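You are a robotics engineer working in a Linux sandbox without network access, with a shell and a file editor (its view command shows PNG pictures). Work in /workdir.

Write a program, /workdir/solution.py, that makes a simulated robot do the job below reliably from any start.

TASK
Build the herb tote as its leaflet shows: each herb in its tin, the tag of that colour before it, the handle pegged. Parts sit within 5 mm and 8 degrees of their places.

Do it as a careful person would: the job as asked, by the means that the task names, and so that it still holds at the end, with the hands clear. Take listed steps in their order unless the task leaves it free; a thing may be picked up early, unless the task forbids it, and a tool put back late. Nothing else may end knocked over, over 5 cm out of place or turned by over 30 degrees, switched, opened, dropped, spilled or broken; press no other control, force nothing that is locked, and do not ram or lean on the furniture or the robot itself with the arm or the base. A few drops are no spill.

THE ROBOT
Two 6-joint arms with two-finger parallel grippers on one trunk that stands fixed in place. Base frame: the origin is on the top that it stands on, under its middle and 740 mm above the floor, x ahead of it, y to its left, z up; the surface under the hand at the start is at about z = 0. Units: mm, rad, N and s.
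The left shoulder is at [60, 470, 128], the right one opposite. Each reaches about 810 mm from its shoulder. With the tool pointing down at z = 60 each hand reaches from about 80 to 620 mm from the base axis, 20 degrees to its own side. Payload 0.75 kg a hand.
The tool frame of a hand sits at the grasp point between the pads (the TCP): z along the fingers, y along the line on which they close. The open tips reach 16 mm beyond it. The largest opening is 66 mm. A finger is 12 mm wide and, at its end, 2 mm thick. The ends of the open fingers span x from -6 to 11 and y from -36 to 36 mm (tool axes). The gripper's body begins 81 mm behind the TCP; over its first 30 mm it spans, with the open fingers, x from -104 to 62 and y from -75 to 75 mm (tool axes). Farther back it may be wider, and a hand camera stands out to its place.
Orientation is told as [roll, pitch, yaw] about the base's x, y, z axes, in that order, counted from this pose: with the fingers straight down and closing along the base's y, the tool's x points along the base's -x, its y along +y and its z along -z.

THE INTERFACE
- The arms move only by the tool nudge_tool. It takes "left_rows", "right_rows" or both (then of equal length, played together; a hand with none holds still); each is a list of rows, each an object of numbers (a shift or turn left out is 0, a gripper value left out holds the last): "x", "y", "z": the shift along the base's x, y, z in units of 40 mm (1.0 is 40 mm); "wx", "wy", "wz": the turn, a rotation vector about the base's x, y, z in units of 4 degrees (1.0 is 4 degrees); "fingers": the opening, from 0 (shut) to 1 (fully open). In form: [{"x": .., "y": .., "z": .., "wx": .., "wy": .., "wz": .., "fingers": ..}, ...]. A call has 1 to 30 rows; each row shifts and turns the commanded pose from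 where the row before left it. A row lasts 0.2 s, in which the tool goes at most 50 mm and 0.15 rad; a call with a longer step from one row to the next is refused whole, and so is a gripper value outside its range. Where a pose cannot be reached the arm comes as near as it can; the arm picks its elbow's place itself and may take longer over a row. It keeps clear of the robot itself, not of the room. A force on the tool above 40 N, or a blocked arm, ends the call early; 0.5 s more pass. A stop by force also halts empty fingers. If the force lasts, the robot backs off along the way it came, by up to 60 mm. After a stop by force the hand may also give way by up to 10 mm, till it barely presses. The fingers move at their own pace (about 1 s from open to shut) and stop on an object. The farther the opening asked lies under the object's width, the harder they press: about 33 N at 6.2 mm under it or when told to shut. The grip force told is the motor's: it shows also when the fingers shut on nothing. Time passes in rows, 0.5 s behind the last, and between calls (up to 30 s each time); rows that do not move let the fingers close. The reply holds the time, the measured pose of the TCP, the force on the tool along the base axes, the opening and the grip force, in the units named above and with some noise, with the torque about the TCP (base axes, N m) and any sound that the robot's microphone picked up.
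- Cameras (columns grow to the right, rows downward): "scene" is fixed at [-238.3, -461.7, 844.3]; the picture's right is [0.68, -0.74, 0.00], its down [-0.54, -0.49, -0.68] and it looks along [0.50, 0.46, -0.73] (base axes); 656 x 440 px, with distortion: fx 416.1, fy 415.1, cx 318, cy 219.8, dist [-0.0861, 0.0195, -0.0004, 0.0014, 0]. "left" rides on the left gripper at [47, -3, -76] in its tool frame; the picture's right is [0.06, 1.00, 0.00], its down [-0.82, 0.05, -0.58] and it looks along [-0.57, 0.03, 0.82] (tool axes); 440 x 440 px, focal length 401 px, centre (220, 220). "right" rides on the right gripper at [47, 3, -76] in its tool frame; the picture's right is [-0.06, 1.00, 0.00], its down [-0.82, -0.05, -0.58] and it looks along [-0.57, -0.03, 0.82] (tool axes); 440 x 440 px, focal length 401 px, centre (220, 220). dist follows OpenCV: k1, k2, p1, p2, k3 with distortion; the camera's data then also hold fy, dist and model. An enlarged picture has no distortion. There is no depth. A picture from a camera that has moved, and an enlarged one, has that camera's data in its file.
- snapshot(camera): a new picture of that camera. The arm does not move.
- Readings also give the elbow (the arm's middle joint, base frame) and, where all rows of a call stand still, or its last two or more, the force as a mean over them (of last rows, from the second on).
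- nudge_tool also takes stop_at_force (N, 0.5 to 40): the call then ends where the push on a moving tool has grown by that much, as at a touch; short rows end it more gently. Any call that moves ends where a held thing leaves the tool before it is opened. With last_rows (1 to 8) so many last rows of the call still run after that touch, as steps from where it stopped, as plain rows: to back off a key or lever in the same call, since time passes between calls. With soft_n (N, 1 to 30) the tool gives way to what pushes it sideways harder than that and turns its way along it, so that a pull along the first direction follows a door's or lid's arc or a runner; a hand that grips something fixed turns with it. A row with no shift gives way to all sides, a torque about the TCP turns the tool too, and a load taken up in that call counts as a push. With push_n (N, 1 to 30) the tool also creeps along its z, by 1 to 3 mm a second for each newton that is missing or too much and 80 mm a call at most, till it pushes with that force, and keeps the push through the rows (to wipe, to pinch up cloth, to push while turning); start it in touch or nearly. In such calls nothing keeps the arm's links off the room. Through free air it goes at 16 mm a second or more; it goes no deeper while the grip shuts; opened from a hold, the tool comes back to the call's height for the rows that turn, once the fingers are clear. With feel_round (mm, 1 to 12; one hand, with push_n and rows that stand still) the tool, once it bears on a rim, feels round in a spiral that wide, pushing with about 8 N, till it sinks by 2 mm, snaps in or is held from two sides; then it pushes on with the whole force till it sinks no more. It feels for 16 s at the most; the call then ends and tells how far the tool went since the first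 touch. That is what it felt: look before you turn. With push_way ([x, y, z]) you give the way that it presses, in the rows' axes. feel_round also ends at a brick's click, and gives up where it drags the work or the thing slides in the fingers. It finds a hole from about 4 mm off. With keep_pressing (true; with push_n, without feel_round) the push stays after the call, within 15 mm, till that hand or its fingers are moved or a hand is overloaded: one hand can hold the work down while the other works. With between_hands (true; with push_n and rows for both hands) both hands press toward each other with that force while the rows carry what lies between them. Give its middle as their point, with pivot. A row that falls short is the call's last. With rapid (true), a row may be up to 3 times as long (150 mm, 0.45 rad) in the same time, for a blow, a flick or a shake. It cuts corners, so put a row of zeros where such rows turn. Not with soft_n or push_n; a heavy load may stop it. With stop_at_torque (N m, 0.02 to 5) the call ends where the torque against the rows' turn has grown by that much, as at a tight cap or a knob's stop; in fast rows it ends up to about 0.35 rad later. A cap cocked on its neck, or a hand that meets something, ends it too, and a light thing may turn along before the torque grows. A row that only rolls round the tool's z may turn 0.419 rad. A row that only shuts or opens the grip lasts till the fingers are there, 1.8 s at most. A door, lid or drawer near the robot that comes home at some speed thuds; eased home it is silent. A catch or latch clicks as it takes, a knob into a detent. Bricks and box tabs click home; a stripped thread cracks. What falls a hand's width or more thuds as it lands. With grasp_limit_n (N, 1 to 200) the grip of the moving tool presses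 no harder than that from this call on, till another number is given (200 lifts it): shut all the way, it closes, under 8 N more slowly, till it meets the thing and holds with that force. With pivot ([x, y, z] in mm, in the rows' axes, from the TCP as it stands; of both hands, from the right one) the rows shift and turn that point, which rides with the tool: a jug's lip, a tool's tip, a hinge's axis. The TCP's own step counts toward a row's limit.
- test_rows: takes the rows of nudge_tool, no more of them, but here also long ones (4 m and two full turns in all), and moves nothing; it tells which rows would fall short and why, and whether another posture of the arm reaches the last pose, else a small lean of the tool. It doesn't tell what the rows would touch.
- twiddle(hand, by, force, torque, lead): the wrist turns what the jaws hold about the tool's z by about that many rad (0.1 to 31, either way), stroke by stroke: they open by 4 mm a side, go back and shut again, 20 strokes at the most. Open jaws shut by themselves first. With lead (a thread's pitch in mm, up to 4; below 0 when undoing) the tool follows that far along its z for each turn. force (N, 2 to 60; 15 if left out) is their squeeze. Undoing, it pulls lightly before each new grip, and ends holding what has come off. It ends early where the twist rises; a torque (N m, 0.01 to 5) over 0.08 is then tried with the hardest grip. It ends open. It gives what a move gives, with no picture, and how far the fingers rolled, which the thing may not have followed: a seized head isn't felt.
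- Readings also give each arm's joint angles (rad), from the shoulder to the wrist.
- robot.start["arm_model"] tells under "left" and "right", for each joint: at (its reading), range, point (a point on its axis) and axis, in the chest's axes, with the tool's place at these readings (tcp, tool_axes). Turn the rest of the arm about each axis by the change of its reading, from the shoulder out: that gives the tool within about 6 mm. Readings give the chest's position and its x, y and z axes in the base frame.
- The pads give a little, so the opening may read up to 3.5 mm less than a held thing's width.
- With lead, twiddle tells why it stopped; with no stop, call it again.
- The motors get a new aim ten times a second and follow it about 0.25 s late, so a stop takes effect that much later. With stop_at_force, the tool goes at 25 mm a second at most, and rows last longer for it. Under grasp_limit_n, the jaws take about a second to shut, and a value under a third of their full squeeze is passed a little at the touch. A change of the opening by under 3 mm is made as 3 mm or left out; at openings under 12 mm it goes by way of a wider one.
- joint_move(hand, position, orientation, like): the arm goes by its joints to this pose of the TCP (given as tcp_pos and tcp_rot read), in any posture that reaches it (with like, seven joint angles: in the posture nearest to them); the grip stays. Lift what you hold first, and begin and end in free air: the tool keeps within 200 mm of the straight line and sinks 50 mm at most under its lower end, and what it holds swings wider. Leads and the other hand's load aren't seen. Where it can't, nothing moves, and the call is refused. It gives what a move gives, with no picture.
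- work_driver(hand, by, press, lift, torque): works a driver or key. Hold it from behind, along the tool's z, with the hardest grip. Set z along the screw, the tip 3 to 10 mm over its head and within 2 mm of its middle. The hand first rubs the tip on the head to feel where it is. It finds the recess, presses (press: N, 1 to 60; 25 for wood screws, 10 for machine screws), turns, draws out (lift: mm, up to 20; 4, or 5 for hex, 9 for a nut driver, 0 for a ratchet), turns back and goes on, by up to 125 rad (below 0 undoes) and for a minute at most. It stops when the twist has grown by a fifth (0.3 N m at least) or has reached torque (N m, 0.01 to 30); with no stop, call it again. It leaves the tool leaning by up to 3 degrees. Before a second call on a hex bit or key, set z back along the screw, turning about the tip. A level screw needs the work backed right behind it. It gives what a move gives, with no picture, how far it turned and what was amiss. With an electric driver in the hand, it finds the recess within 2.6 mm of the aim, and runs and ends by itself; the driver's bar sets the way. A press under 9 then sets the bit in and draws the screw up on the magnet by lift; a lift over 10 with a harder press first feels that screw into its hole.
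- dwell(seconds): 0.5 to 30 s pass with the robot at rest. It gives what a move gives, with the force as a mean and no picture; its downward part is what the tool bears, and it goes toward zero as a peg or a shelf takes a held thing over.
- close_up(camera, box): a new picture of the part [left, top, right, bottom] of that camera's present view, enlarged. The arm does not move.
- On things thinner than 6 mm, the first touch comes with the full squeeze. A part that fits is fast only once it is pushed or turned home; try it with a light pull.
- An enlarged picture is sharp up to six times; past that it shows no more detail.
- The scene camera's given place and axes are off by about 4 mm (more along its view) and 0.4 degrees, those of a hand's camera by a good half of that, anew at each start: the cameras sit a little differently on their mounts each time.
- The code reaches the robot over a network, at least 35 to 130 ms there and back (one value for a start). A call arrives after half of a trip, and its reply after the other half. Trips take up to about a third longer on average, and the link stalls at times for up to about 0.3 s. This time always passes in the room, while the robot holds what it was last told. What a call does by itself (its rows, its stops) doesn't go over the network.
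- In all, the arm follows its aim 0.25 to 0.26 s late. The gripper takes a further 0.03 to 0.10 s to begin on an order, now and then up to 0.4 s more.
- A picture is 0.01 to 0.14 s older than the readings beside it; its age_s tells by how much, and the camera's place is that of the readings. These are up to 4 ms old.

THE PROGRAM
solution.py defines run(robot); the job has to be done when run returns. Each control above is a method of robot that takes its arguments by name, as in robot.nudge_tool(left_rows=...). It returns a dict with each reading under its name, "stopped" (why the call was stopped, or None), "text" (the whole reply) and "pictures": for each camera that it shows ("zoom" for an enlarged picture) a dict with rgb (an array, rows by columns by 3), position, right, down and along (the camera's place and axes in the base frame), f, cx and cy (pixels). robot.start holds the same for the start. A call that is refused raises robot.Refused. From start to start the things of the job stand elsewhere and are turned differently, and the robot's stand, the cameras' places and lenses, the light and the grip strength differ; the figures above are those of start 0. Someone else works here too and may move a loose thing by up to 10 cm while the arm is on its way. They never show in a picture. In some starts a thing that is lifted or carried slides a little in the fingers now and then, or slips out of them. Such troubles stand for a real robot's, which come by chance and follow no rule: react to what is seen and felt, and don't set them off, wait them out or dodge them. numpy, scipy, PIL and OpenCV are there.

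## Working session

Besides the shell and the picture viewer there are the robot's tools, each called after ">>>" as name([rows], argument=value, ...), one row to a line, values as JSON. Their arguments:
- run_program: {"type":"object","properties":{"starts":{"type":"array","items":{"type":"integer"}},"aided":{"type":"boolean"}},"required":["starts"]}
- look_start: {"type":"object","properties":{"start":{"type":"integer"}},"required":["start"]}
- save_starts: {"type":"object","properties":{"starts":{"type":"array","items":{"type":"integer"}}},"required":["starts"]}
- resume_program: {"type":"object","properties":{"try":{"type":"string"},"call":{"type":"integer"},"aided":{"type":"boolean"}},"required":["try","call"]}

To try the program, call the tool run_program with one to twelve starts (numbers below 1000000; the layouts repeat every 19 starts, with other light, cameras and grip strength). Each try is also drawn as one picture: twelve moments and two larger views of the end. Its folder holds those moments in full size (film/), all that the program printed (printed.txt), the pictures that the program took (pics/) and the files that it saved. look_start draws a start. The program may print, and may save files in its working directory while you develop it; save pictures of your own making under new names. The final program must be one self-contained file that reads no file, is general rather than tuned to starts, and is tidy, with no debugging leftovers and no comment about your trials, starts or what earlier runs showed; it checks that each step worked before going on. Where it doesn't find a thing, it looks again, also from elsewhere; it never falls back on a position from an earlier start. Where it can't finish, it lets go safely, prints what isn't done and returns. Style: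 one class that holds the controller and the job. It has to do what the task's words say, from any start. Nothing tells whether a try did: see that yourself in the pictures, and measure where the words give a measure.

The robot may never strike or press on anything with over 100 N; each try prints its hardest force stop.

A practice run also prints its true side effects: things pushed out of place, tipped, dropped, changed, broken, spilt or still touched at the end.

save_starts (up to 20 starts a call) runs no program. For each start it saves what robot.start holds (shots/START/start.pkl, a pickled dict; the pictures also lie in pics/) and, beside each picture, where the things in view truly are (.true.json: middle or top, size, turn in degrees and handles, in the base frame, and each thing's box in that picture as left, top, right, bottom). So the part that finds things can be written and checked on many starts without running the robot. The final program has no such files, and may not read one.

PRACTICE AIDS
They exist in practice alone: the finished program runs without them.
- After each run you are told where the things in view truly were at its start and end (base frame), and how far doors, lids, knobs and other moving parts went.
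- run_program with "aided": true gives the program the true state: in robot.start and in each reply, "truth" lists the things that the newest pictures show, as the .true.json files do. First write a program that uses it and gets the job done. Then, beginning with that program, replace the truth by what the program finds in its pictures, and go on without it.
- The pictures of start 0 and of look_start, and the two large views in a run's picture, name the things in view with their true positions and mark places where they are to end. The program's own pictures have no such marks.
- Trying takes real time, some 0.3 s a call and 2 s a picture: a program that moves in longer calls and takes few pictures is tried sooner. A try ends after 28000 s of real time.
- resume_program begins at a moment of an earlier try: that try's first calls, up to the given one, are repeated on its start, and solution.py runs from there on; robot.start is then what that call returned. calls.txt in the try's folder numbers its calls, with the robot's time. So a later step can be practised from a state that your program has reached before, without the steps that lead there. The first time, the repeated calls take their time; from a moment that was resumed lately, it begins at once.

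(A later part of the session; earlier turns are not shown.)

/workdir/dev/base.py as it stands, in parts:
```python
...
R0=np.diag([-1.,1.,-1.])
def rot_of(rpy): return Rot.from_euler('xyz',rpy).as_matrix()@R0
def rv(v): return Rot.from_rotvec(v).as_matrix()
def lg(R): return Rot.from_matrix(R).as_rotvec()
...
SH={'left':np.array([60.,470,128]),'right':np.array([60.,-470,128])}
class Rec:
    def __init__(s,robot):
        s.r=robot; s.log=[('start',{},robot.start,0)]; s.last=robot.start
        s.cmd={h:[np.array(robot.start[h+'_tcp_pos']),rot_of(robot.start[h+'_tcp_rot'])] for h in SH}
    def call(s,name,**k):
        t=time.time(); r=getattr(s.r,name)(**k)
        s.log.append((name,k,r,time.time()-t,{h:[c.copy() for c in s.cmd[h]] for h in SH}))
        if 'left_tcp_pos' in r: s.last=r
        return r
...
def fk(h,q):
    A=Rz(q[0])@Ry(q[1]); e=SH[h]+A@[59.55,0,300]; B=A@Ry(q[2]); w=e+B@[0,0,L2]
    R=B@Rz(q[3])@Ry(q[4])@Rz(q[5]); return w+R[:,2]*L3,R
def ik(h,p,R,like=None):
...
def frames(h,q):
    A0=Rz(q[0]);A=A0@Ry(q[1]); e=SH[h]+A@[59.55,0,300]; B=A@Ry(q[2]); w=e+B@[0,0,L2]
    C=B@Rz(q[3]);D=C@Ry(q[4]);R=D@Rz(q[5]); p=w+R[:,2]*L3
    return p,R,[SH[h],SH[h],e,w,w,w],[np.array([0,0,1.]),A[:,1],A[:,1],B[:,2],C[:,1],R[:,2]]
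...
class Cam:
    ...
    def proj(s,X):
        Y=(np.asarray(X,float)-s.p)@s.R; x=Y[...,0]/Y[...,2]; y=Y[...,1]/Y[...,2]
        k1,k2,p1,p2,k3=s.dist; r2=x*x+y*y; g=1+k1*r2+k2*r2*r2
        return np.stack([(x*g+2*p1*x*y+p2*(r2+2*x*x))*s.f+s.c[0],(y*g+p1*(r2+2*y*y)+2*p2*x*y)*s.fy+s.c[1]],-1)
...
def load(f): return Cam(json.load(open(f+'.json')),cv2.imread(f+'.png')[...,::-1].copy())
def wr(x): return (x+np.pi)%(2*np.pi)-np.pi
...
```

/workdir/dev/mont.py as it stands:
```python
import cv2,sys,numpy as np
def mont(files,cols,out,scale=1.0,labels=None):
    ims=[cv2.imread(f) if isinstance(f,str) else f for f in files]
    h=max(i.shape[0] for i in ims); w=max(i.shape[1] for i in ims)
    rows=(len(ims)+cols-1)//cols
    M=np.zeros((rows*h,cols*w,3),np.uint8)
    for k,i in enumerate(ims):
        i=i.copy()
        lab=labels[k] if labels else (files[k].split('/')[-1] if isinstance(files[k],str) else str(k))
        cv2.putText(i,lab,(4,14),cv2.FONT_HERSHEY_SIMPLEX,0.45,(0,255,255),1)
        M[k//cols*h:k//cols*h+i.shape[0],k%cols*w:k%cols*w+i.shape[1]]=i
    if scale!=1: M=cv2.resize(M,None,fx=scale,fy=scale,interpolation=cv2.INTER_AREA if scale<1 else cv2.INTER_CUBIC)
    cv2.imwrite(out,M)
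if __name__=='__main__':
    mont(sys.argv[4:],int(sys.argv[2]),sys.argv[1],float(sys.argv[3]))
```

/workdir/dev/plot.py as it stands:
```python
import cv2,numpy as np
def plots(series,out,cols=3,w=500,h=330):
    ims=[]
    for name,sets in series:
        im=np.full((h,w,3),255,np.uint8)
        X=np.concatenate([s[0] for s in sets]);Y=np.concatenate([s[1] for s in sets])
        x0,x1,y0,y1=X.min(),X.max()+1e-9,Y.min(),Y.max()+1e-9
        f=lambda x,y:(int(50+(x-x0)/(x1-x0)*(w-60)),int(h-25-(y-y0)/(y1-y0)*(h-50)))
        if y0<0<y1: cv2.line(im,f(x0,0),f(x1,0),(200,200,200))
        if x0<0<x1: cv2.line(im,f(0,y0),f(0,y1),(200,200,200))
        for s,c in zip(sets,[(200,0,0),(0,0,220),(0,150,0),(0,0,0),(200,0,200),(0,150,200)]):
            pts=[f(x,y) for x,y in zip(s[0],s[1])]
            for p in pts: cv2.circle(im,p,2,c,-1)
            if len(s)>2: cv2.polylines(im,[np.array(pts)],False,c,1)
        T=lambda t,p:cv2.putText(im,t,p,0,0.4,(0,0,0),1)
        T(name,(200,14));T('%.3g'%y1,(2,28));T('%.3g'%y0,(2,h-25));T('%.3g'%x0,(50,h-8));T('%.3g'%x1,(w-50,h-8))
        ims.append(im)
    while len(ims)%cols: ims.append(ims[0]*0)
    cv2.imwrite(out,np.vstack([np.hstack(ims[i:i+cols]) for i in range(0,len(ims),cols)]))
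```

>>> run_program(starts=[24])

```text
start 24: the program ran to its end; ended at 71 s after 67 calls; force stops 1, the hardest at 50 N; side effects: ht peg1 on the floor; picture: runs/006_start24/film.png
truly, at the start (base frame, mm): pine tote floor middle [299.0, 104.0, 18.0], turned -93.0 degrees; four-hole tin holder middle [269.0, 435.0, 8.0], turned -90.0 degrees; green end board middle [469.0, 510.0, 115.0], turned -90.0 degrees; pine slat middle [403.0, 103.0, 22.0], turned -94.0 degrees; pink herb tag middle [319.0, 579.0, 10.0], turned 147.0 degrees; green end board middle [469.0, 445.0, 115.0], turned -90.0 degrees; pine slat middle [443.0, 100.0, 22.0], turned -94.0 degrees; chive plug middle [366.0, -320.0, 74.0], turned -147.0 degrees; basil plug middle [73.0, -60.0, 63.0], turned -94.0 degrees; blue herb tin middle [244.0, -135.0, 40.0], turned -50.0 degrees; tote handle middle [483.0, 97.0, 26.0], turned -94.0 degrees; blue herb tag middle [200.0, 327.0, 8.0], turned -103.0 degrees; red wooden peg middle [429.0, 574.0, 20.0], turned 114.0 degrees; red wooden peg middle [493.0, 314.0, 20.0], turned 168.0 degrees; yellow herb tin middle [107.0, -166.0, 40.0], turned -180.0 degrees; pink herb tin middle [266.0, -326.0, 40.0], turned -93.0 degrees
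truly, at the end (base frame, mm): pine tote floor middle [299.0, 104.0, 18.0], turned -93.0 degrees; four-hole tin holder middle [259.0, 433.0, 8.0], turned -84.0 degrees; green end board middle [358.0, 654.0, 115.0], turned -69.0 degrees; pine slat middle [403.0, 103.0, 22.0], turned -94.0 degrees; pink herb tag middle [299.0, 586.0, 10.0], turned 105.0 degrees; green end board middle [381.0, 593.0, 115.0], turned -69.0 degrees; pine slat middle [443.0, 100.0, 22.0], turned -94.0 degrees; chive plug middle [366.0, -320.0, 74.0], turned -147.0 degrees; basil plug middle [73.0, -60.0, 63.0], turned -94.0 degrees; blue herb tin middle [244.0, -135.0, 40.0], turned -50.0 degrees; tote handle middle [483.0, 97.0, 26.0], turned -94.0 degrees; blue herb tag middle [200.0, 327.0, 8.0], turned -103.0 degrees; purple sage plug middle [521.0, -186.0, 66.0], turned -43.0 degrees; red wooden peg middle [493.0, 314.0, 20.0], turned 168.0 degrees; yellow herb tin middle [107.0, -166.0, 40.0], turned -180.0 degrees; pink herb tin middle [266.0, -326.0, 40.0], turned -93.0 degrees
holder 1
slot 3
no floor [-0.96892246  0.47310439  0.92155062 -0.01428262  2.20236312  0.08902967]
blue tag top 6
slat end 8
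handle end 10
no stand [-0.07831683  0.63500224  0.32302455  0.09080961  2.67827108  0.01764349]
no board [-0.64401652  0.84072332  0.25875684  0.60215064  2.67678264 -0.63396463]
!! stopped in row 14 (left hand): the force on the tool passed its limit at 50 N (the readings are from after the stop); the commanded pose is now the measured one []
pink 12
board far 14
no tin [ 1.06856541  0.4820366   1.09500014 -0.00233346  2.17597939 -0.06034411]
chive 17
slat side 19
[ 0.53086921  0.11966343  1.21296511  1.06178585  1.55518711 -0.63910555]
g0 22
g90 26
g90c 30
g90h 34
!! None ['left hand out of reach, approached as far as the arm can: row 18 (row 18: joint 5 at its end (1 is at the shoulder); short by 2.0 mm and 0.122 rad)']
g-90 38
```

```bash
cd /workdir; P=runs/006_start24/pics; ls $P/*.png | tr '\n' ' ' | sed "s#$P/##g"; python3 dev/mont.py view/a.png 4 1.1 $P/00[1-9]_*.png $P/01[01]_*.png $P/015_*.png;  python3 dev/mont.py view/b.png 4 1.1 $P/01[6-9]_*.png $P/02[0-9]_*.png $P/03[0-1]_*.png
```

```text
000_left.png 000_right.png 000_scene.png 007_left.png 008_zoom.png 011_left.png 012_zoom.png 013_zoom.png 015_left.png 016_zoom.png 018_left.png 019_zoom.png 022_left.png 023_zoom.png 025_left.png 026_zoom.png 032_right.png 033_zoom.png 034_zoom.png 038_right.png 039_zoom.png 042_right.png 043_zoom.png 044_zoom.png 051_right.png 052_zoom.png 053_zoom.png 054_left.png 057_right.png 058_zoom.png 059_zoom.png 060_left.png 062_right.png 063_zoom.png 064_zoom.png 065_left.png 068_right.png 069_zoom.png 070_zoom.png 071_left.png 075_right.png 076_zoom.png 077_zoom.png 078_left.png [ WARN:0@0.048] global loadsave.cpp:275 findDecoder imread_('runs/006_start24/pics/03[0-1]_*.png'): can't open/read file: check file path/integrity
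Traceback (most recent call last):
  File "/workdir/dev/mont.py", line 15, in <module>
    mont(sys.argv[4:],int(sys.argv[2]),sys.argv[1],float(sys.argv[3]))
    ~~~~^^^^^^^^^^^^^^^^^^^^^^^^^^^^^^^^^^^^^^^^^^^^^^^^^^^^^^^^^^^^^^
  File "/workdir/dev/mont.py", line 4, in mont
    h=max(i.shape[0] for i in ims); w=max(i.shape[1] for i in ims)
  File "/workdir/dev/mont.py", line 4, in <genexpr>
    h=max(i.shape[0] for i in ims); w=max(i.shape[1] for i in ims)
          ^^^^^^^
AttributeError: 'NoneType' object has no attribute 'shape'
```

View /workdir/view/a.png

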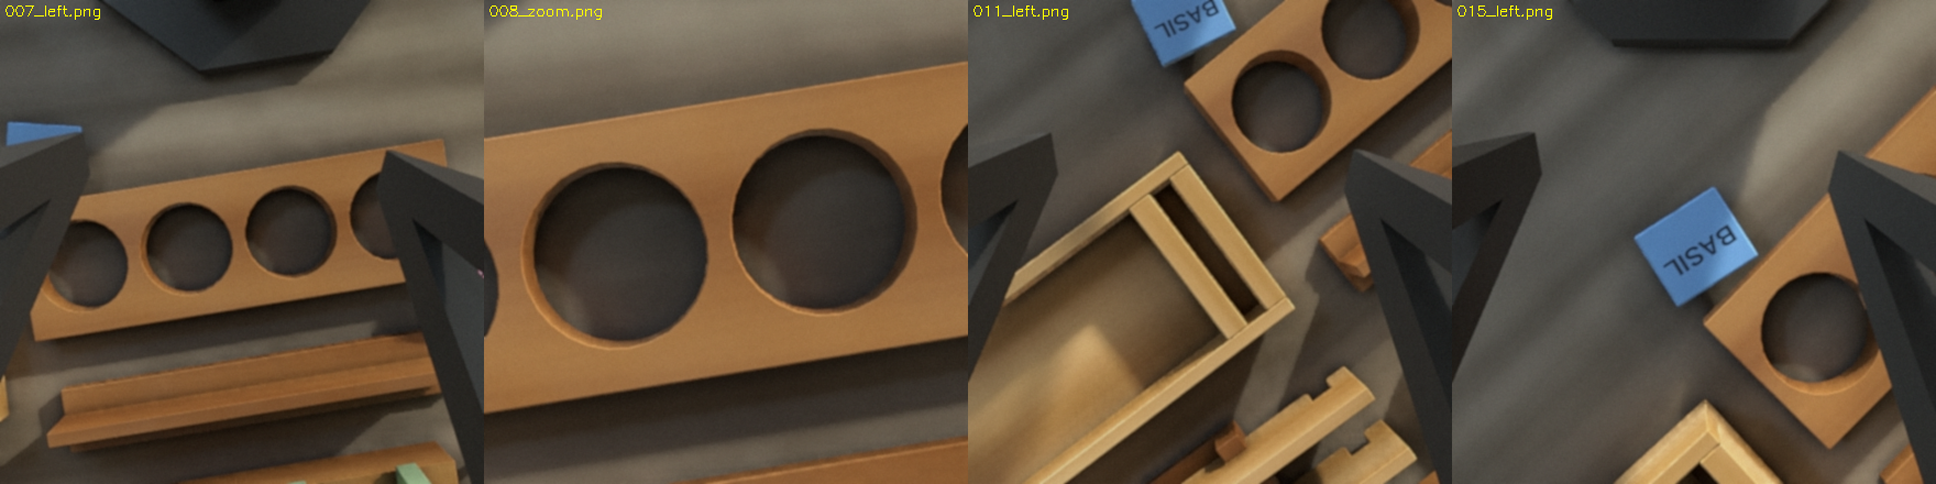

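View /workdir/view/b.png

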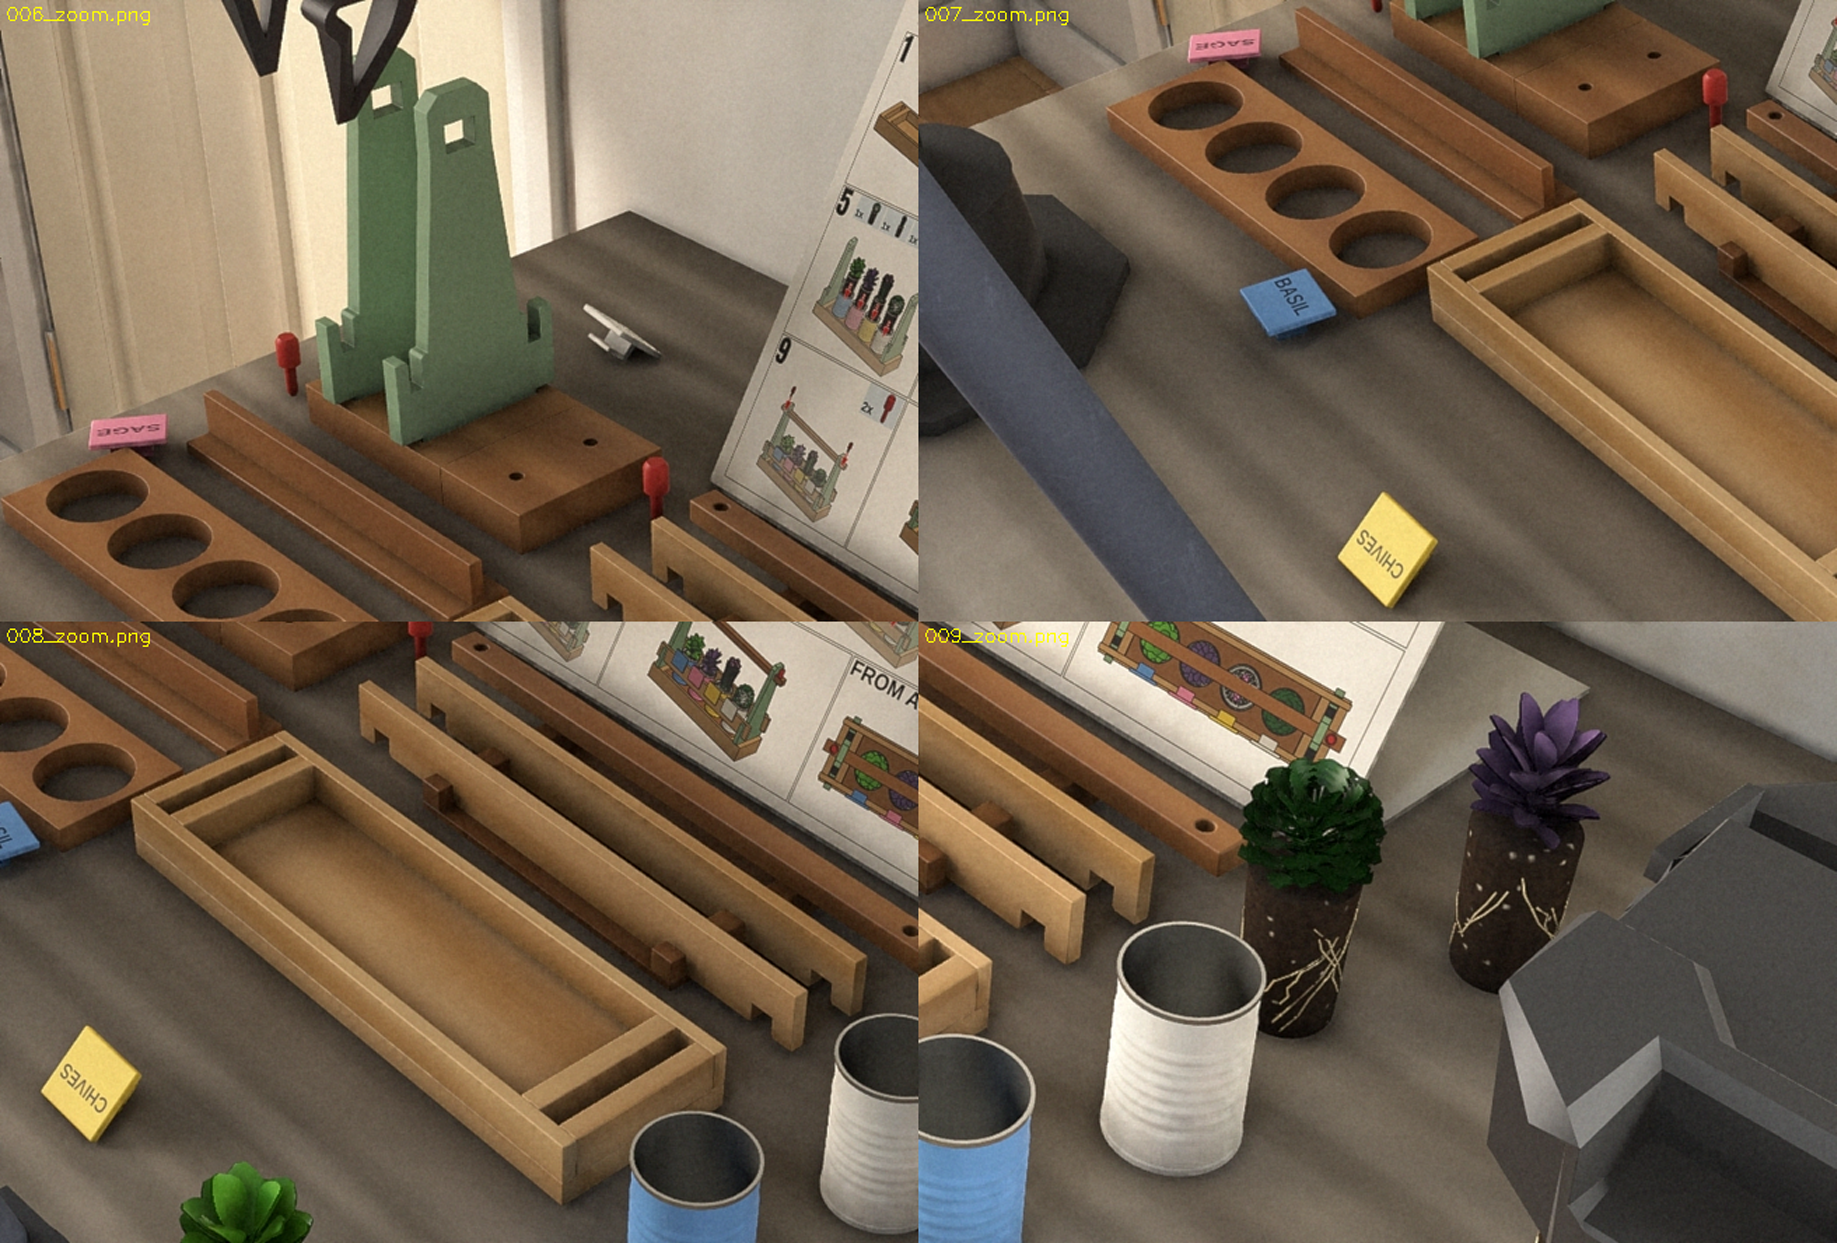

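```bash
cd /workdir; P=runs/006_start24/pics; python3 dev/mont.py view/b.png 4 1.0 $P/{052_zoom,058_zoom,063_zoom,076_zoom,051_right,057_right,065_left,071_left,013_zoom,019_zoom,023_zoom,039_zoom}.png
```

```text
(no output)
```

View /workdir/view/b.png

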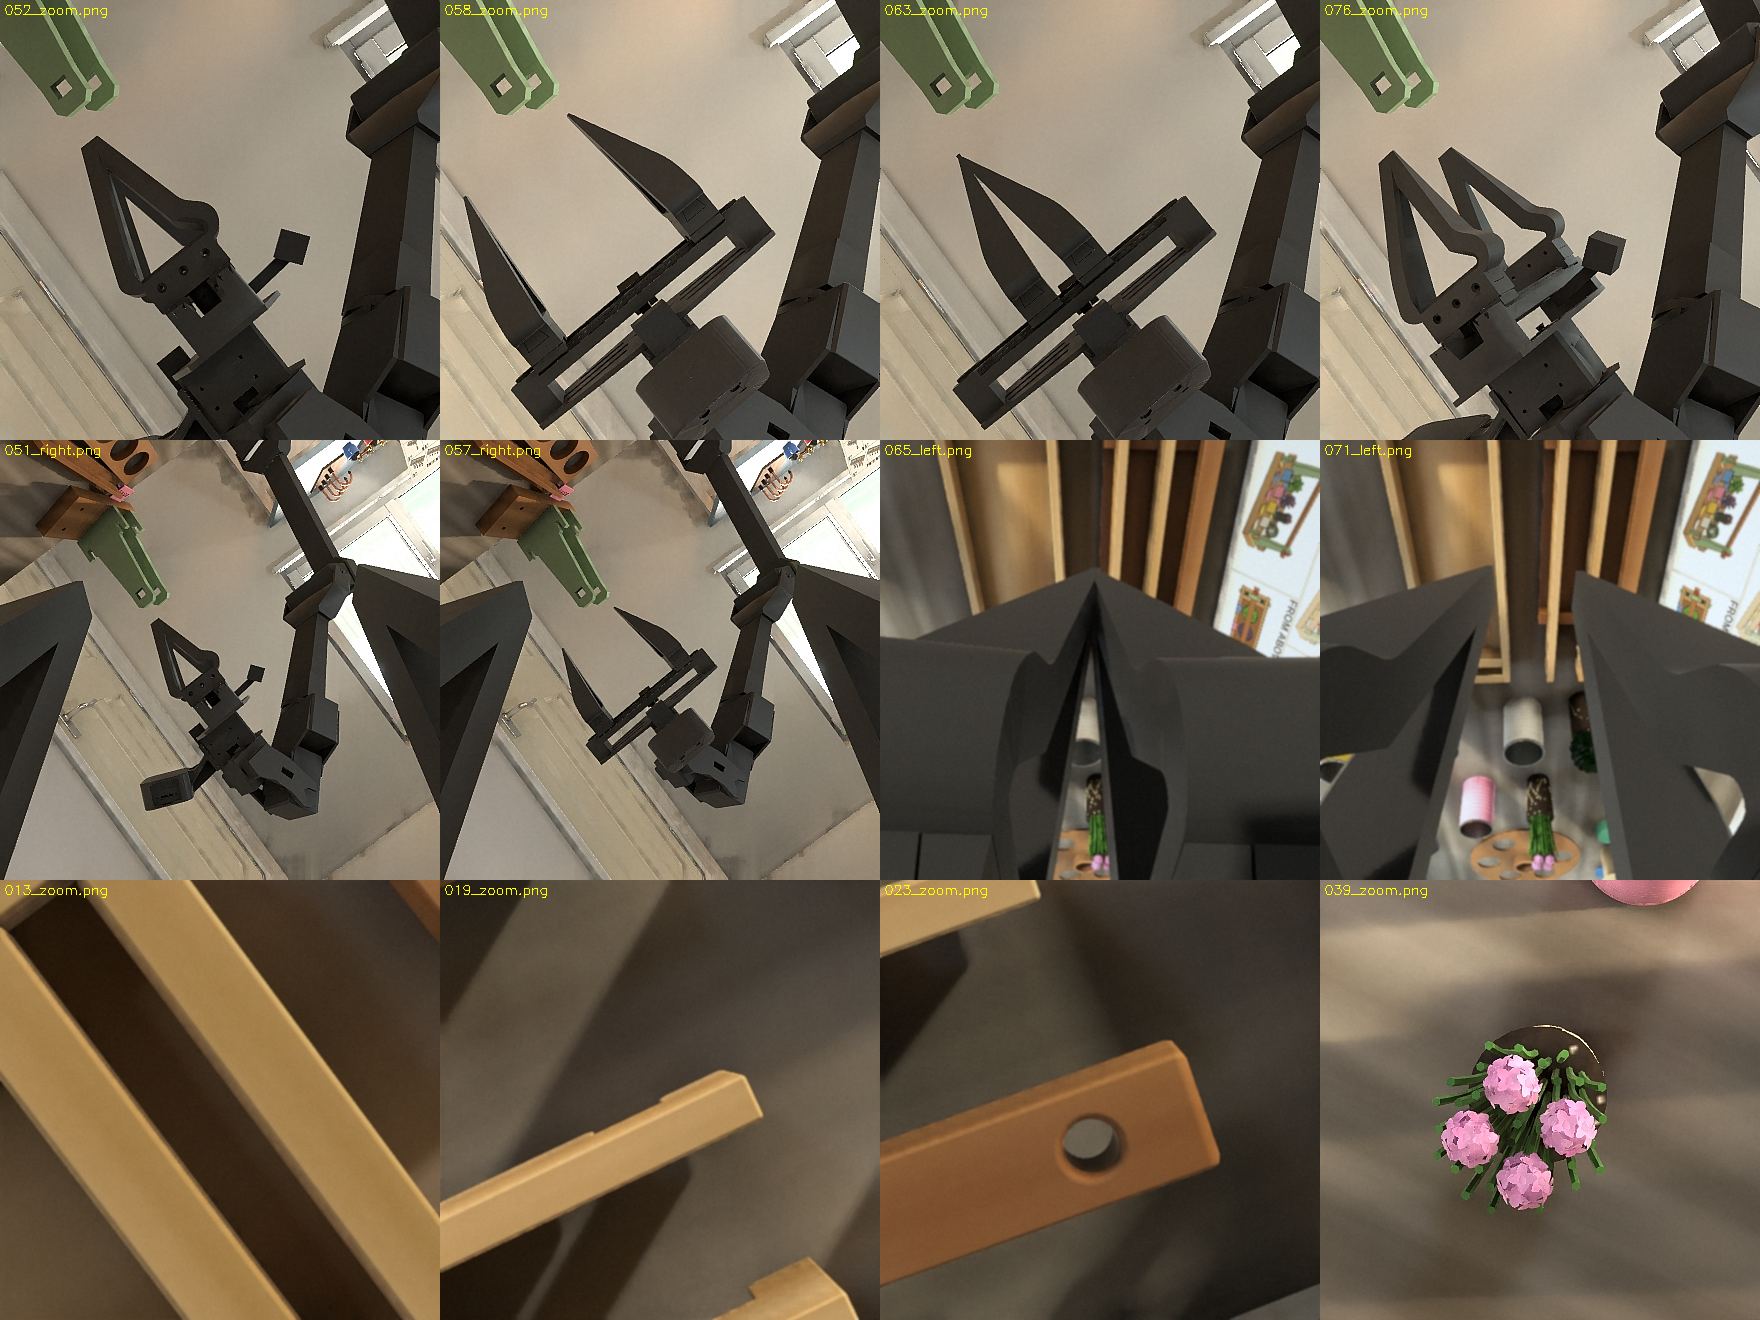

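```bash
cd /workdir; cat > dev/rect.py <<'E'
import sys; sys.path.insert(0,'/workdir/dev')
from base import *
def rect(cams,o,ex,ey,u0,u1,v0,v1,s,grid=10,gamma=1):
    U,V=np.meshgrid(u0+np.arange(int((u1-u0)*s))/s,v1-np.arange(int((v1-v0)*s))/s)
    X=np.array(o,float)+U[...,None]*np.array(ex,float)+V[...,None]*np.array(ey,float)
    out=np.zeros(U.shape+(3,),np.uint8)
    for c in cams:
        uv=c.proj(X).astype(np.float32); H,W=c.rgb.shape[:2]
        m=(uv[...,0]>1)&(uv[...,0]<W-2)&(uv[...,1]>1)&(uv[...,1]<H-2)
        out[m]=cv2.remap(c.rgb,uv[...,0]-.5,uv[...,1]-.5,cv2.INTER_CUBIC)[m]
    out=(255*(out[...,::-1]/255)**gamma).astype(np.uint8); g=out.copy()
    for u in np.arange(np.ceil(u0/grid)*grid,u1,grid):
        x=int(round((u-u0)*s)); cv2.line(g,(x,0),(x,len(g)),(255,255,0),1)
    for v in np.arange(np.ceil(v0/grid)*grid,v1,grid):
        y=int(round((v1-v)*s)); cv2.line(g,(0,y),(g.shape[1],y),(255,255,0),1)
    out=cv2.addWeighted(out,.7,g,.3,0); k=1 if grid*s>=28 else 2
    for u in np.arange(np.ceil(u0/grid/k)*grid*k,u1,grid*k): cv2.putText(out,'%g'%u,(int((u-u0)*s)-8,len(g)-3),0,.35,(0,255,255))
    for v in np.arange(np.ceil(v0/grid/k)*grid*k,v1,grid*k): cv2.putText(out,'%g'%v,(0,int((v1-v)*s)+4),0,.35,(0,255,255))
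    return out
CAL={'left':[-0.96,0.39,-0.51,3.21,-0.83,0.36,-2.01,1.97,2.42,0.1,-0.13,0.36],'right':[-0.01,-0.01,0.16,0.58,-2.77,1.65,-0.37,0.43,0.74,-0.2,0.13,1.65]}
def truepose(r,h,cam=False):
    y=np.array(CAL[h]); pm=np.array(r[h+'_tcp_pos']);Rm=rot_of(r[h+'_tcp_rot'])
    p,R=fk(h,ik(h,pm,Rm)+np.radians(y[:6]))
    if cam: p=p+R@y[6:9]
    return p,R@rv(np.radians(y[9:12])),pm,Rm
def cams(run):
    L=pickle.load(open(f'/workdir/runs/{run}/log.pkl','rb')); out=[]
    for e in L[1:]:
        for k,d in e[2].get('pictures',{}).items():
            c=Cam(d); h=e[1]['camera']; c.r=e[2] if 'left_tcp_pos' in e[2] else last
            if h!='scene':
                p,R,pm,Rm=truepose(c.r,h,True); dR=R@Rm.T; c.p=p+dR@(c.p-pm); c.R=dR@c.R
            out.append(c)
        if 'left_tcp_pos' in e[2]: last=e[2]
    import glob
    names=sorted(glob.glob(f'/workdir/runs/{run}/pics/*.png'))[3:]
    return {int(n.split('/')[-1][:3]):c for n,c in zip(names,out)}
def hcat(ims):
    h=max(i.shape[0] for i in ims); return np.hstack([np.pad(i,((0,h-i.shape[0]),(0,4),(0,0))) for i in ims])
def vcat(ims):
    w=max(i.shape[1] for i in ims); return np.vstack([np.pad(i,((0,4),(0,w-i.shape[1]),(0,0))) for i in ims])
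E
python3 - <<'E'
import sys; sys.path.insert(0,'dev')
from rect import *
C=cams('006_start24')
ims=[]
for ids,ax,off in (((51,52),0,-0),((57,58),1,0),((62,63),1,0)):
    p,R,_,_=truepose(C[ids[0]].r,'left'); print((C[ids[0]].p-p)@R, C[ids[0]].r['left_gripper_width'])
    ims.append(rect([C[i] for i in ids],p+R[:,1-ax]*off,R[:,ax],-R[:,2],-115 if ax==0 else -90,75 if ax==0 else 90,-30,250,3.3,gamma=.6))
cv2.imwrite('view/a.png',hcat(ims))
print([ (C[i].r['left_gripper_width']) for i in (54,60,65,71)])
E
```

```text
[  -9.21175963 -410.35281277  -85.42663782] 65.9
[-416.34832054    3.53069898  -36.36751657] 65.9
[-416.15603722    3.55931796  -35.33980585] 0.0
[65.9, 65.9, 0.0, 20.2]
```

View /workdir/view/a.png

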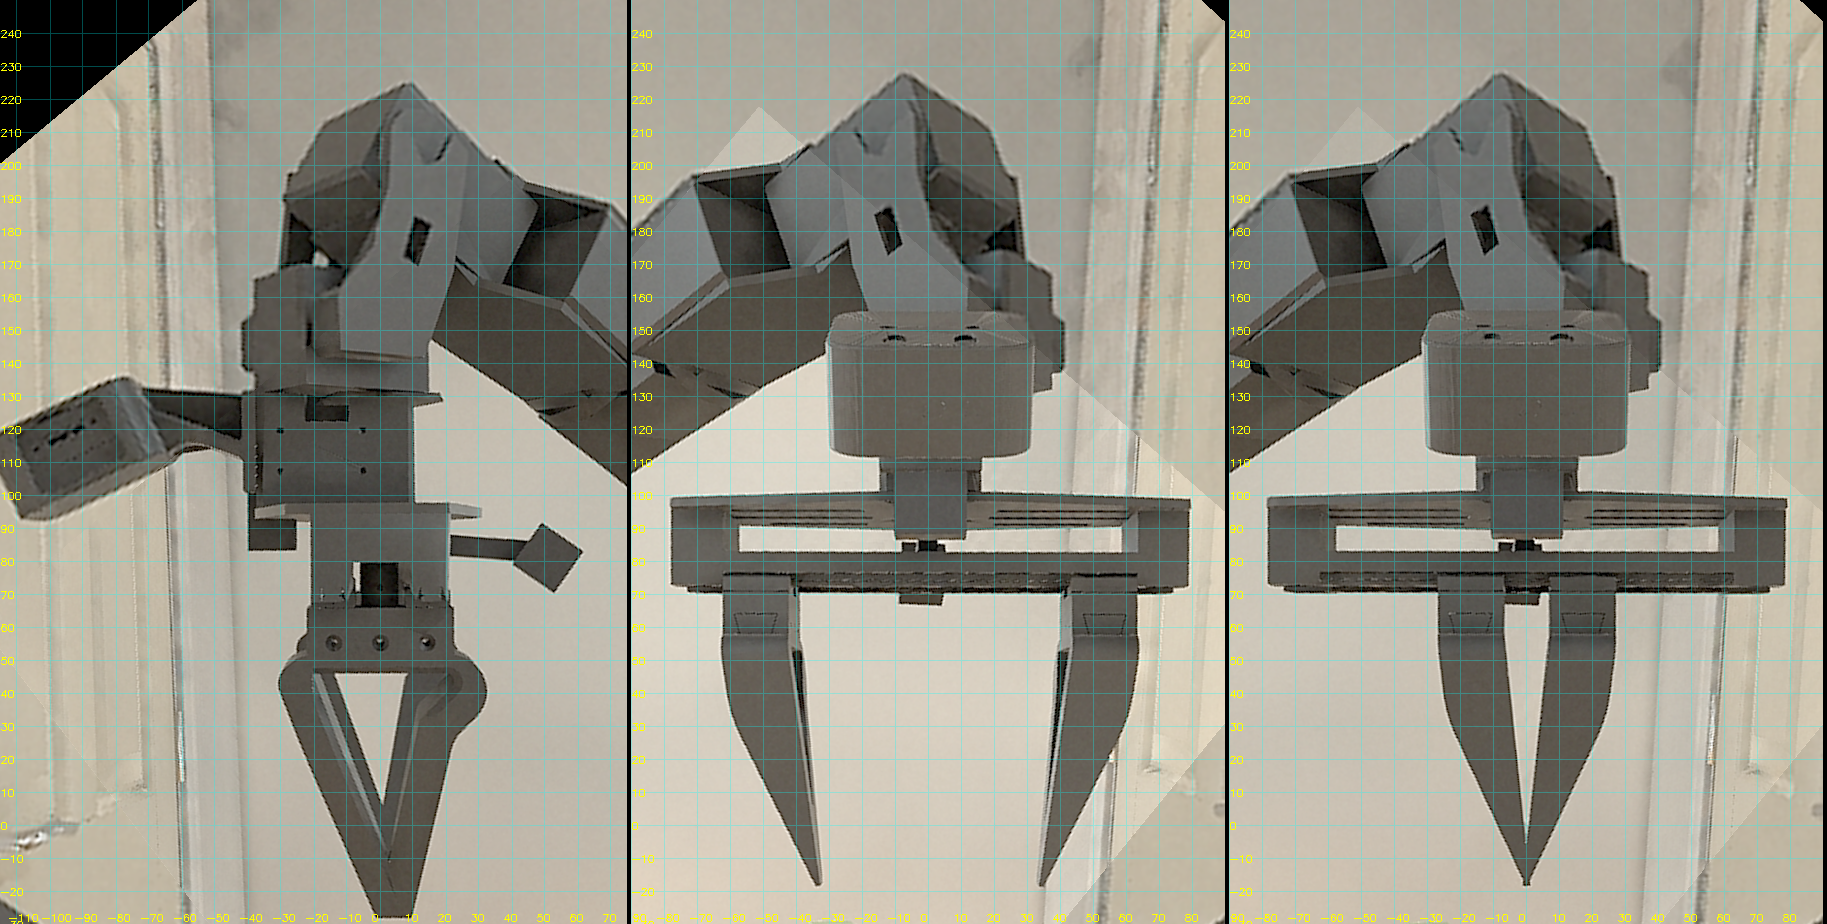

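```bash
cd /workdir
python3 - <<'E'
import sys; sys.path.insert(0,'dev')
from rect import *
C=cams('006_start24')
def ax(d): a=np.radians(d); return np.array([np.cos(a),np.sin(a),0]),np.array([-np.sin(a),np.cos(a),0])
ex,ey=ax(-93)
a=rect([C[11],C[12]],[299,104,36],ex,ey,-180,-110,-60,60,7,5)
ex,ey=ax(-90)
b=rect([C[7],C[8]],[269,435,16],ex,ey,-140,140,-48,48,4.6,5)
ex,ey=ax(-94)
c=rect([C[22],C[23]],[483,97,33],ex,ey,-192,-145,-18,18,10,5)
ex,ey=ax(-103)
d=rect([C[15],C[16]],[200,327,16],ex,ey,-30,30,-26,26,7,5)
cv2.imwrite('view/a.png',hcat([a,vcat([b,hcat([c,d])])]))
S=list(cams('005_start24').values())[1:21]
a=rect(S,[469,439,5],[1,0,0],[0,0,1],-70,70,0,235,4.5,5)
b=rect([C[32],C[33],C[34]],[381-6*np.cos(np.radians(111)),593-6*np.sin(np.radians(111)),5],ax(21)[0],[0,0,1],-70,70,0,235,4.5,5)
ex,ey=ax(-94)
c=rect(S,np.array([403,103,5])-4*ey,ex,[0,0,1],-185,-75,-10,45,5.5,5)
d=rect(S,np.array([403,103,5])-4*ey,ex,[0,0,1],75,185,-10,45,5.5,5)
v=np.array([429,574,0])-S[0].p;v[2]=0;v/=np.linalg.norm(v)
e=rect(S,[429,574,0],np.cross(v,[0,0,1]),[0,0,1],-20,20,-5,50,7,5)
cv2.imwrite('view/b.png',hcat([a,b,vcat([c,d,e])]))
E
```

```text
(no output)
```

View /workdir/view/a.png

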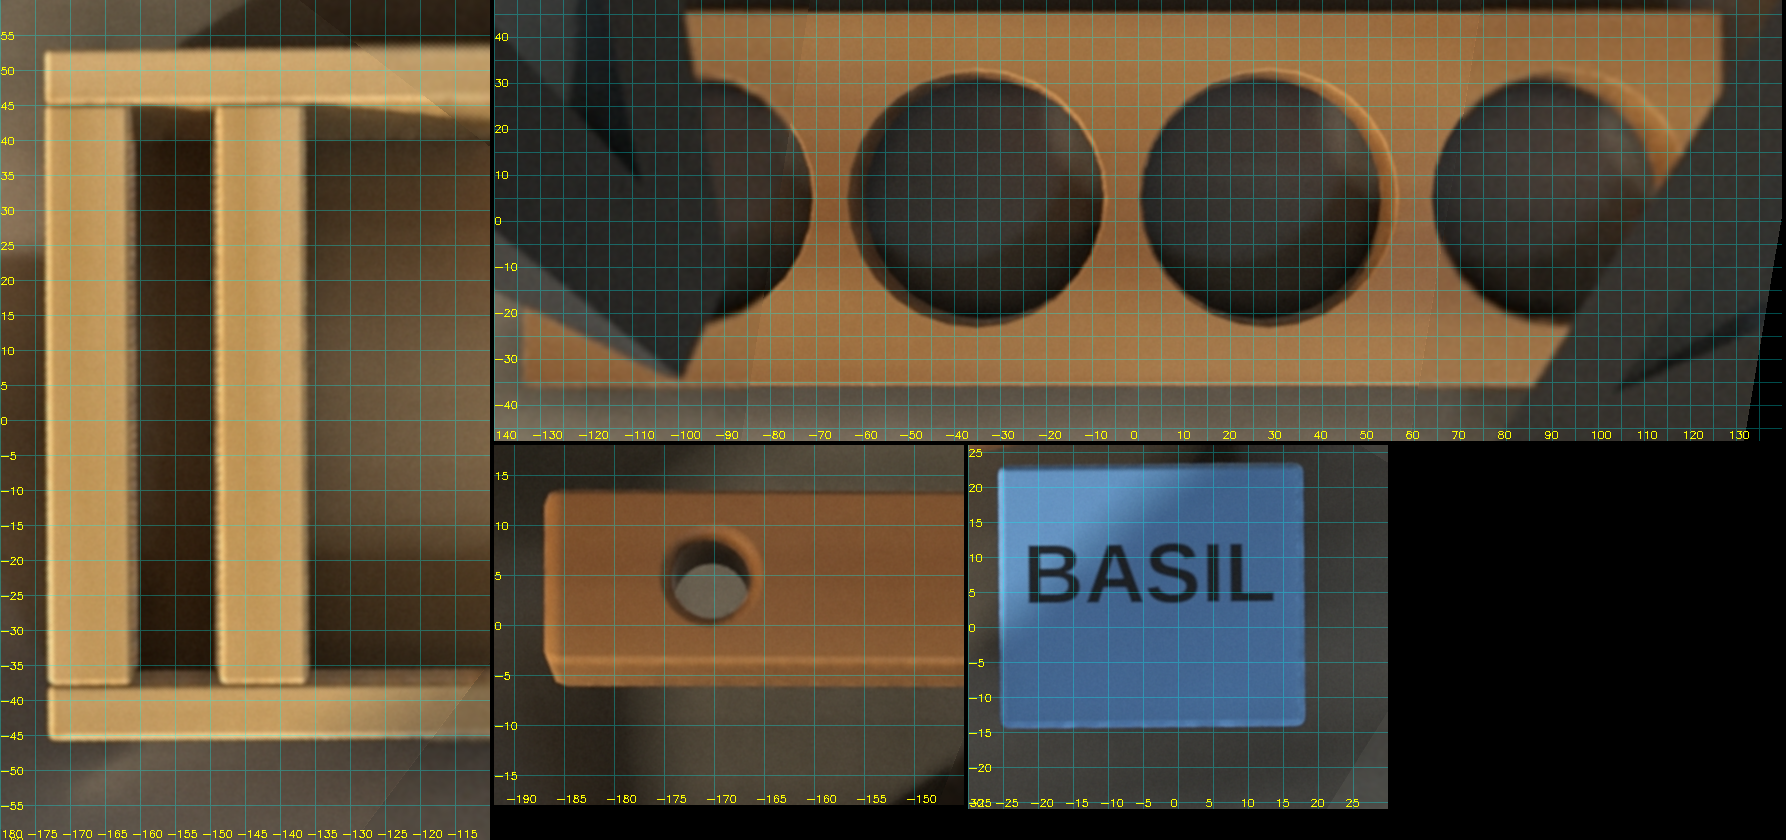

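View /workdir/view/b.png

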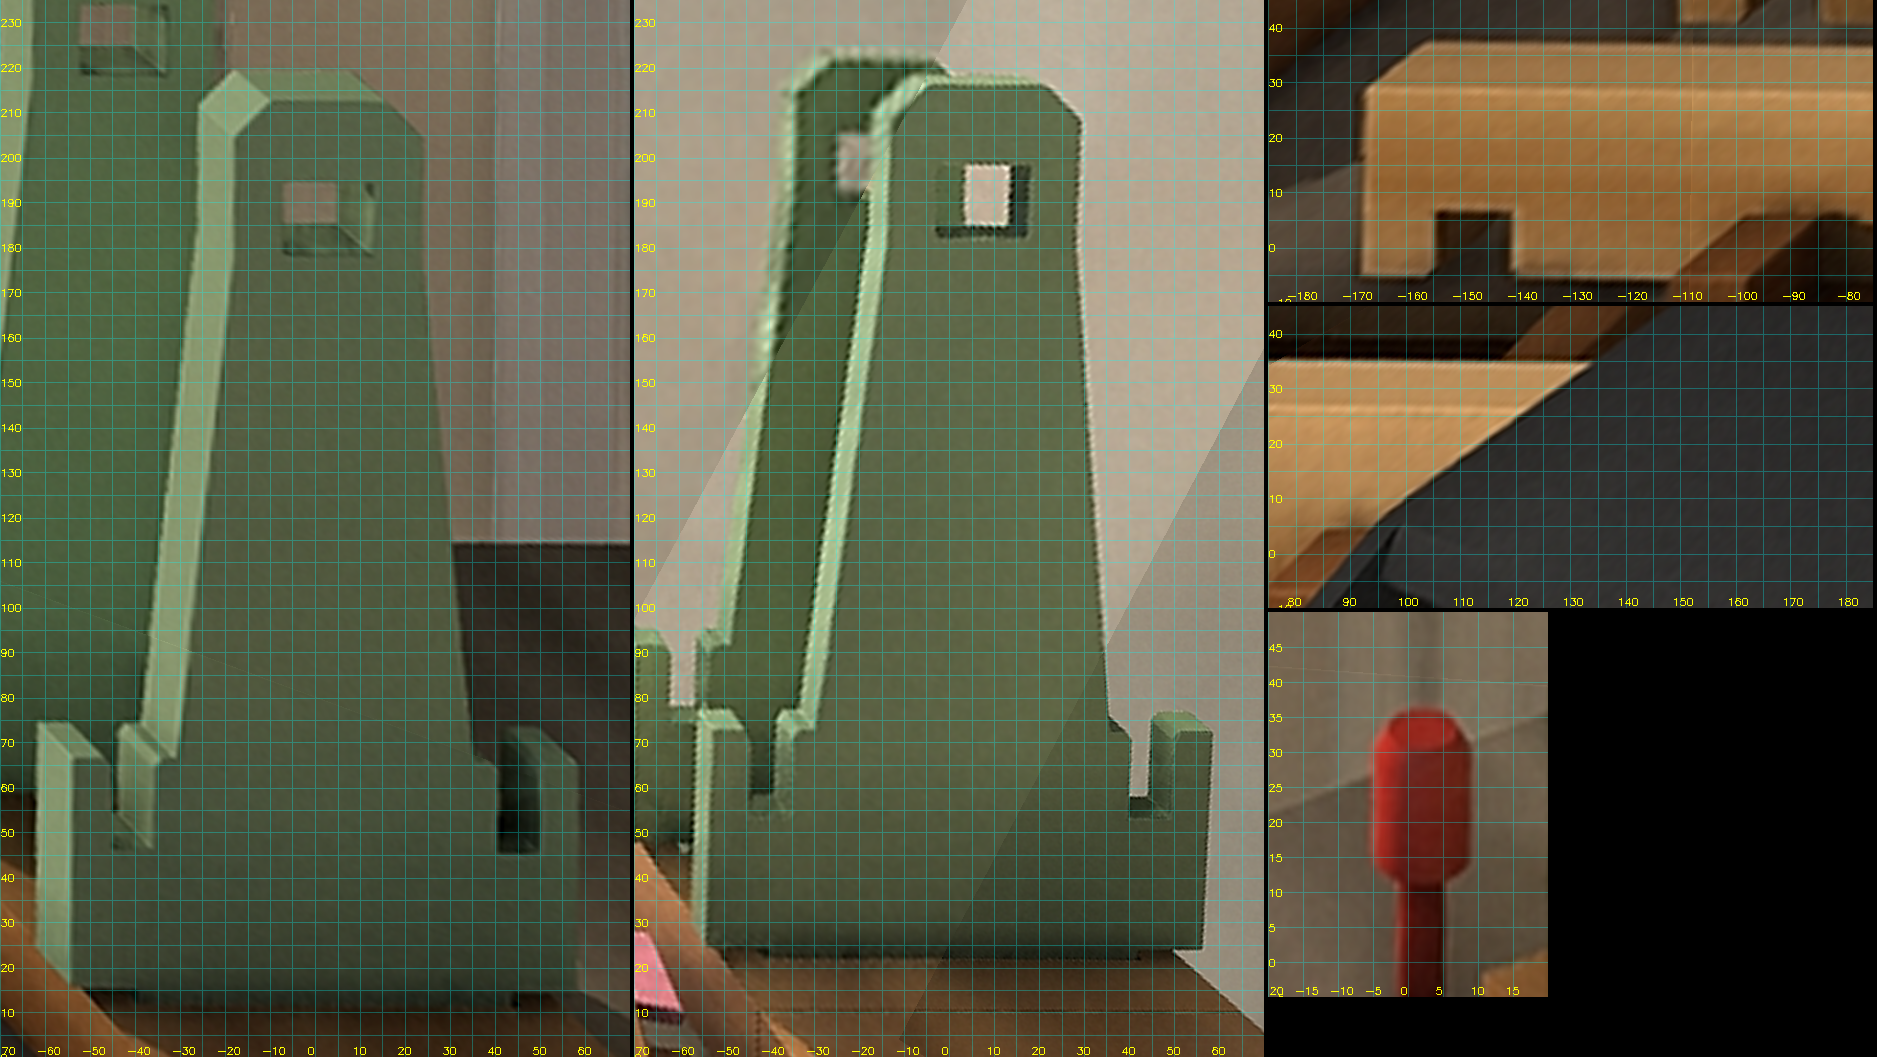

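```bash
cd /workdir
cat >> dev/base.py <<'E'
def grav(h,q):
    p,R,P,A=frames(h,q); e=P[2];w=P[3]
    ms=[(0.8,P[1]+(e-P[1])*.7,1),(.32,e+(w-e)*.33,2),(.41,e+(w-e)*.8,3),(.9,w+R[:,2]*85-R[:,0]*12,5)]
    return np.array([sum(m*9.81*np.cross(c-P[j],[0,0,-1])@A[j]/1000 for m,c,k in ms if k>=j) for j in range(6)])
E
cat > dev/an5.py <<'E'
import sys; sys.path.insert(0,'dev')
from base import *
from plot import plots
from scipy.optimize import least_squares
np.set_printoptions(suppress=True,linewidth=200,precision=2)
out=[]
for run in ('005_start5','005_start24'):
  L=pickle.load(open(f'runs/{run}/log.pkl','rb'))
  for h in SH:
    D=[];st=L[0][2];Rs=rot_of(st[h+'_tcp_rot']);pq=None
    for e in L[1:]:
        if e[0]!='nudge_tool' or h+'_rows' not in e[1]: continue
        r=e[2];q=ik(h,np.array(r[h+'_tcp_pos']),rot_of(r[h+'_tcp_rot']))
        if pq is not None and np.abs(wr(q-pq)).max()>.1 and len(e[1][h+'_rows'])<30: D.append((q,wr(q-pq),grav(h,q),e[4][h]))
        pq=q
    Q=np.array([d[0] for d in D]);S=np.sign([d[1] for d in D]);M=np.abs([d[1] for d in D])>.05;G=np.array([d[2] for d in D])
    def err(x): return wr(np.array([ik(h,d[3][0]+x[:3],d[3][1]@rv(x[3:6]/1e3)) for d in D])-Q)*1e3
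    def f(x):
        a,b,c=x[6:].reshape(3,6); return np.r_[((err(x)-(a*G+S*(b+c*np.abs(G))))*M).ravel(),x*.02]
    s=least_squares(f,np.zeros(24),loss='soft_l1',f_scale=2)
    print(run,h,'init off',s.x[:6],'start rot err',lg(Rs.T@R0)*1e3,st[h+'_tcp_pos']); print(s.x[6:].reshape(3,6),s.fun[:-24].reshape(-1,6).std(0))
    E=err(s.x)
    if run=='005_start5': out+=[(f'{h}{j}',[((G if 0<j<5 else Q)[m,j],E[m,j]) for m in ((S[:,j]>0)&M[:,j],(S[:,j]<0)&M[:,j])]) for j in range(6)]
plots(out,'view/a.png',w=500,h=250)
E
python3 dev/an5.py
```

```text
005_start5 left init off [  0.16  -0.25   3.66   2.38 -13.35  -0.93] start rot err [  3.   -12.    -0.02] [361.8, 410.8, 275.3]
[[ -0.    -2.41  -1.7  -10.46 -10.2  -43.97]
 [  1.17   4.12   9.19   6.53   1.04   3.46]
 [  0.     1.29  -0.67  -5.63   6.73  -1.66]] [3.29 2.4  3.83 2.97 3.29 5.42]
005_start5 right init off [  2.26   1.48   5.77  -1.09 -13.91   1.23] start rot err [ -2.03 -13.99   5.01] [395.4, -470.0, 203.1]
[[ -0.    -2.31  -2.31 -10.94  -5.9  -15.87]
 [  1.04   2.42  -0.13   3.12   2.13   5.58]
 [  0.     1.54   2.07  -0.28   1.06 -40.83]] [2.45 2.86 3.83 4.28 2.6  4.15]
005_start24 left init off [  1.16  -0.15   4.53  -0.99 -12.63  -1.67] start rot err [  2.   -12.    -0.01] [317.8, 476.8, 246.9]
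[[ -0.    -2.37  -3.22  -9.77   0.74  23.57]
 [  0.42   3.65  18.21   3.09   2.31   5.17]
 [ -0.     1.23  -2.59   0.81   1.99 -43.35]] [3.9  4.65 7.12 3.51 4.55 5.39]
005_start24 right init off [  2.19   1.3    6.36  -1.03 -14.58   1.52] start rot err [ -2.03 -13.99   5.01] [395.5, -469.7, 203.2]
[[  0.    -2.37  -2.65 -11.93  -2.62  11.6 ]
 [  0.39   3.38  22.57   2.46   3.93   1.45]
 [ -0.     1.63  -2.86   0.19  -3.85  14.27]] [2.18 3.15 4.41 3.8  3.03 4.27]
```

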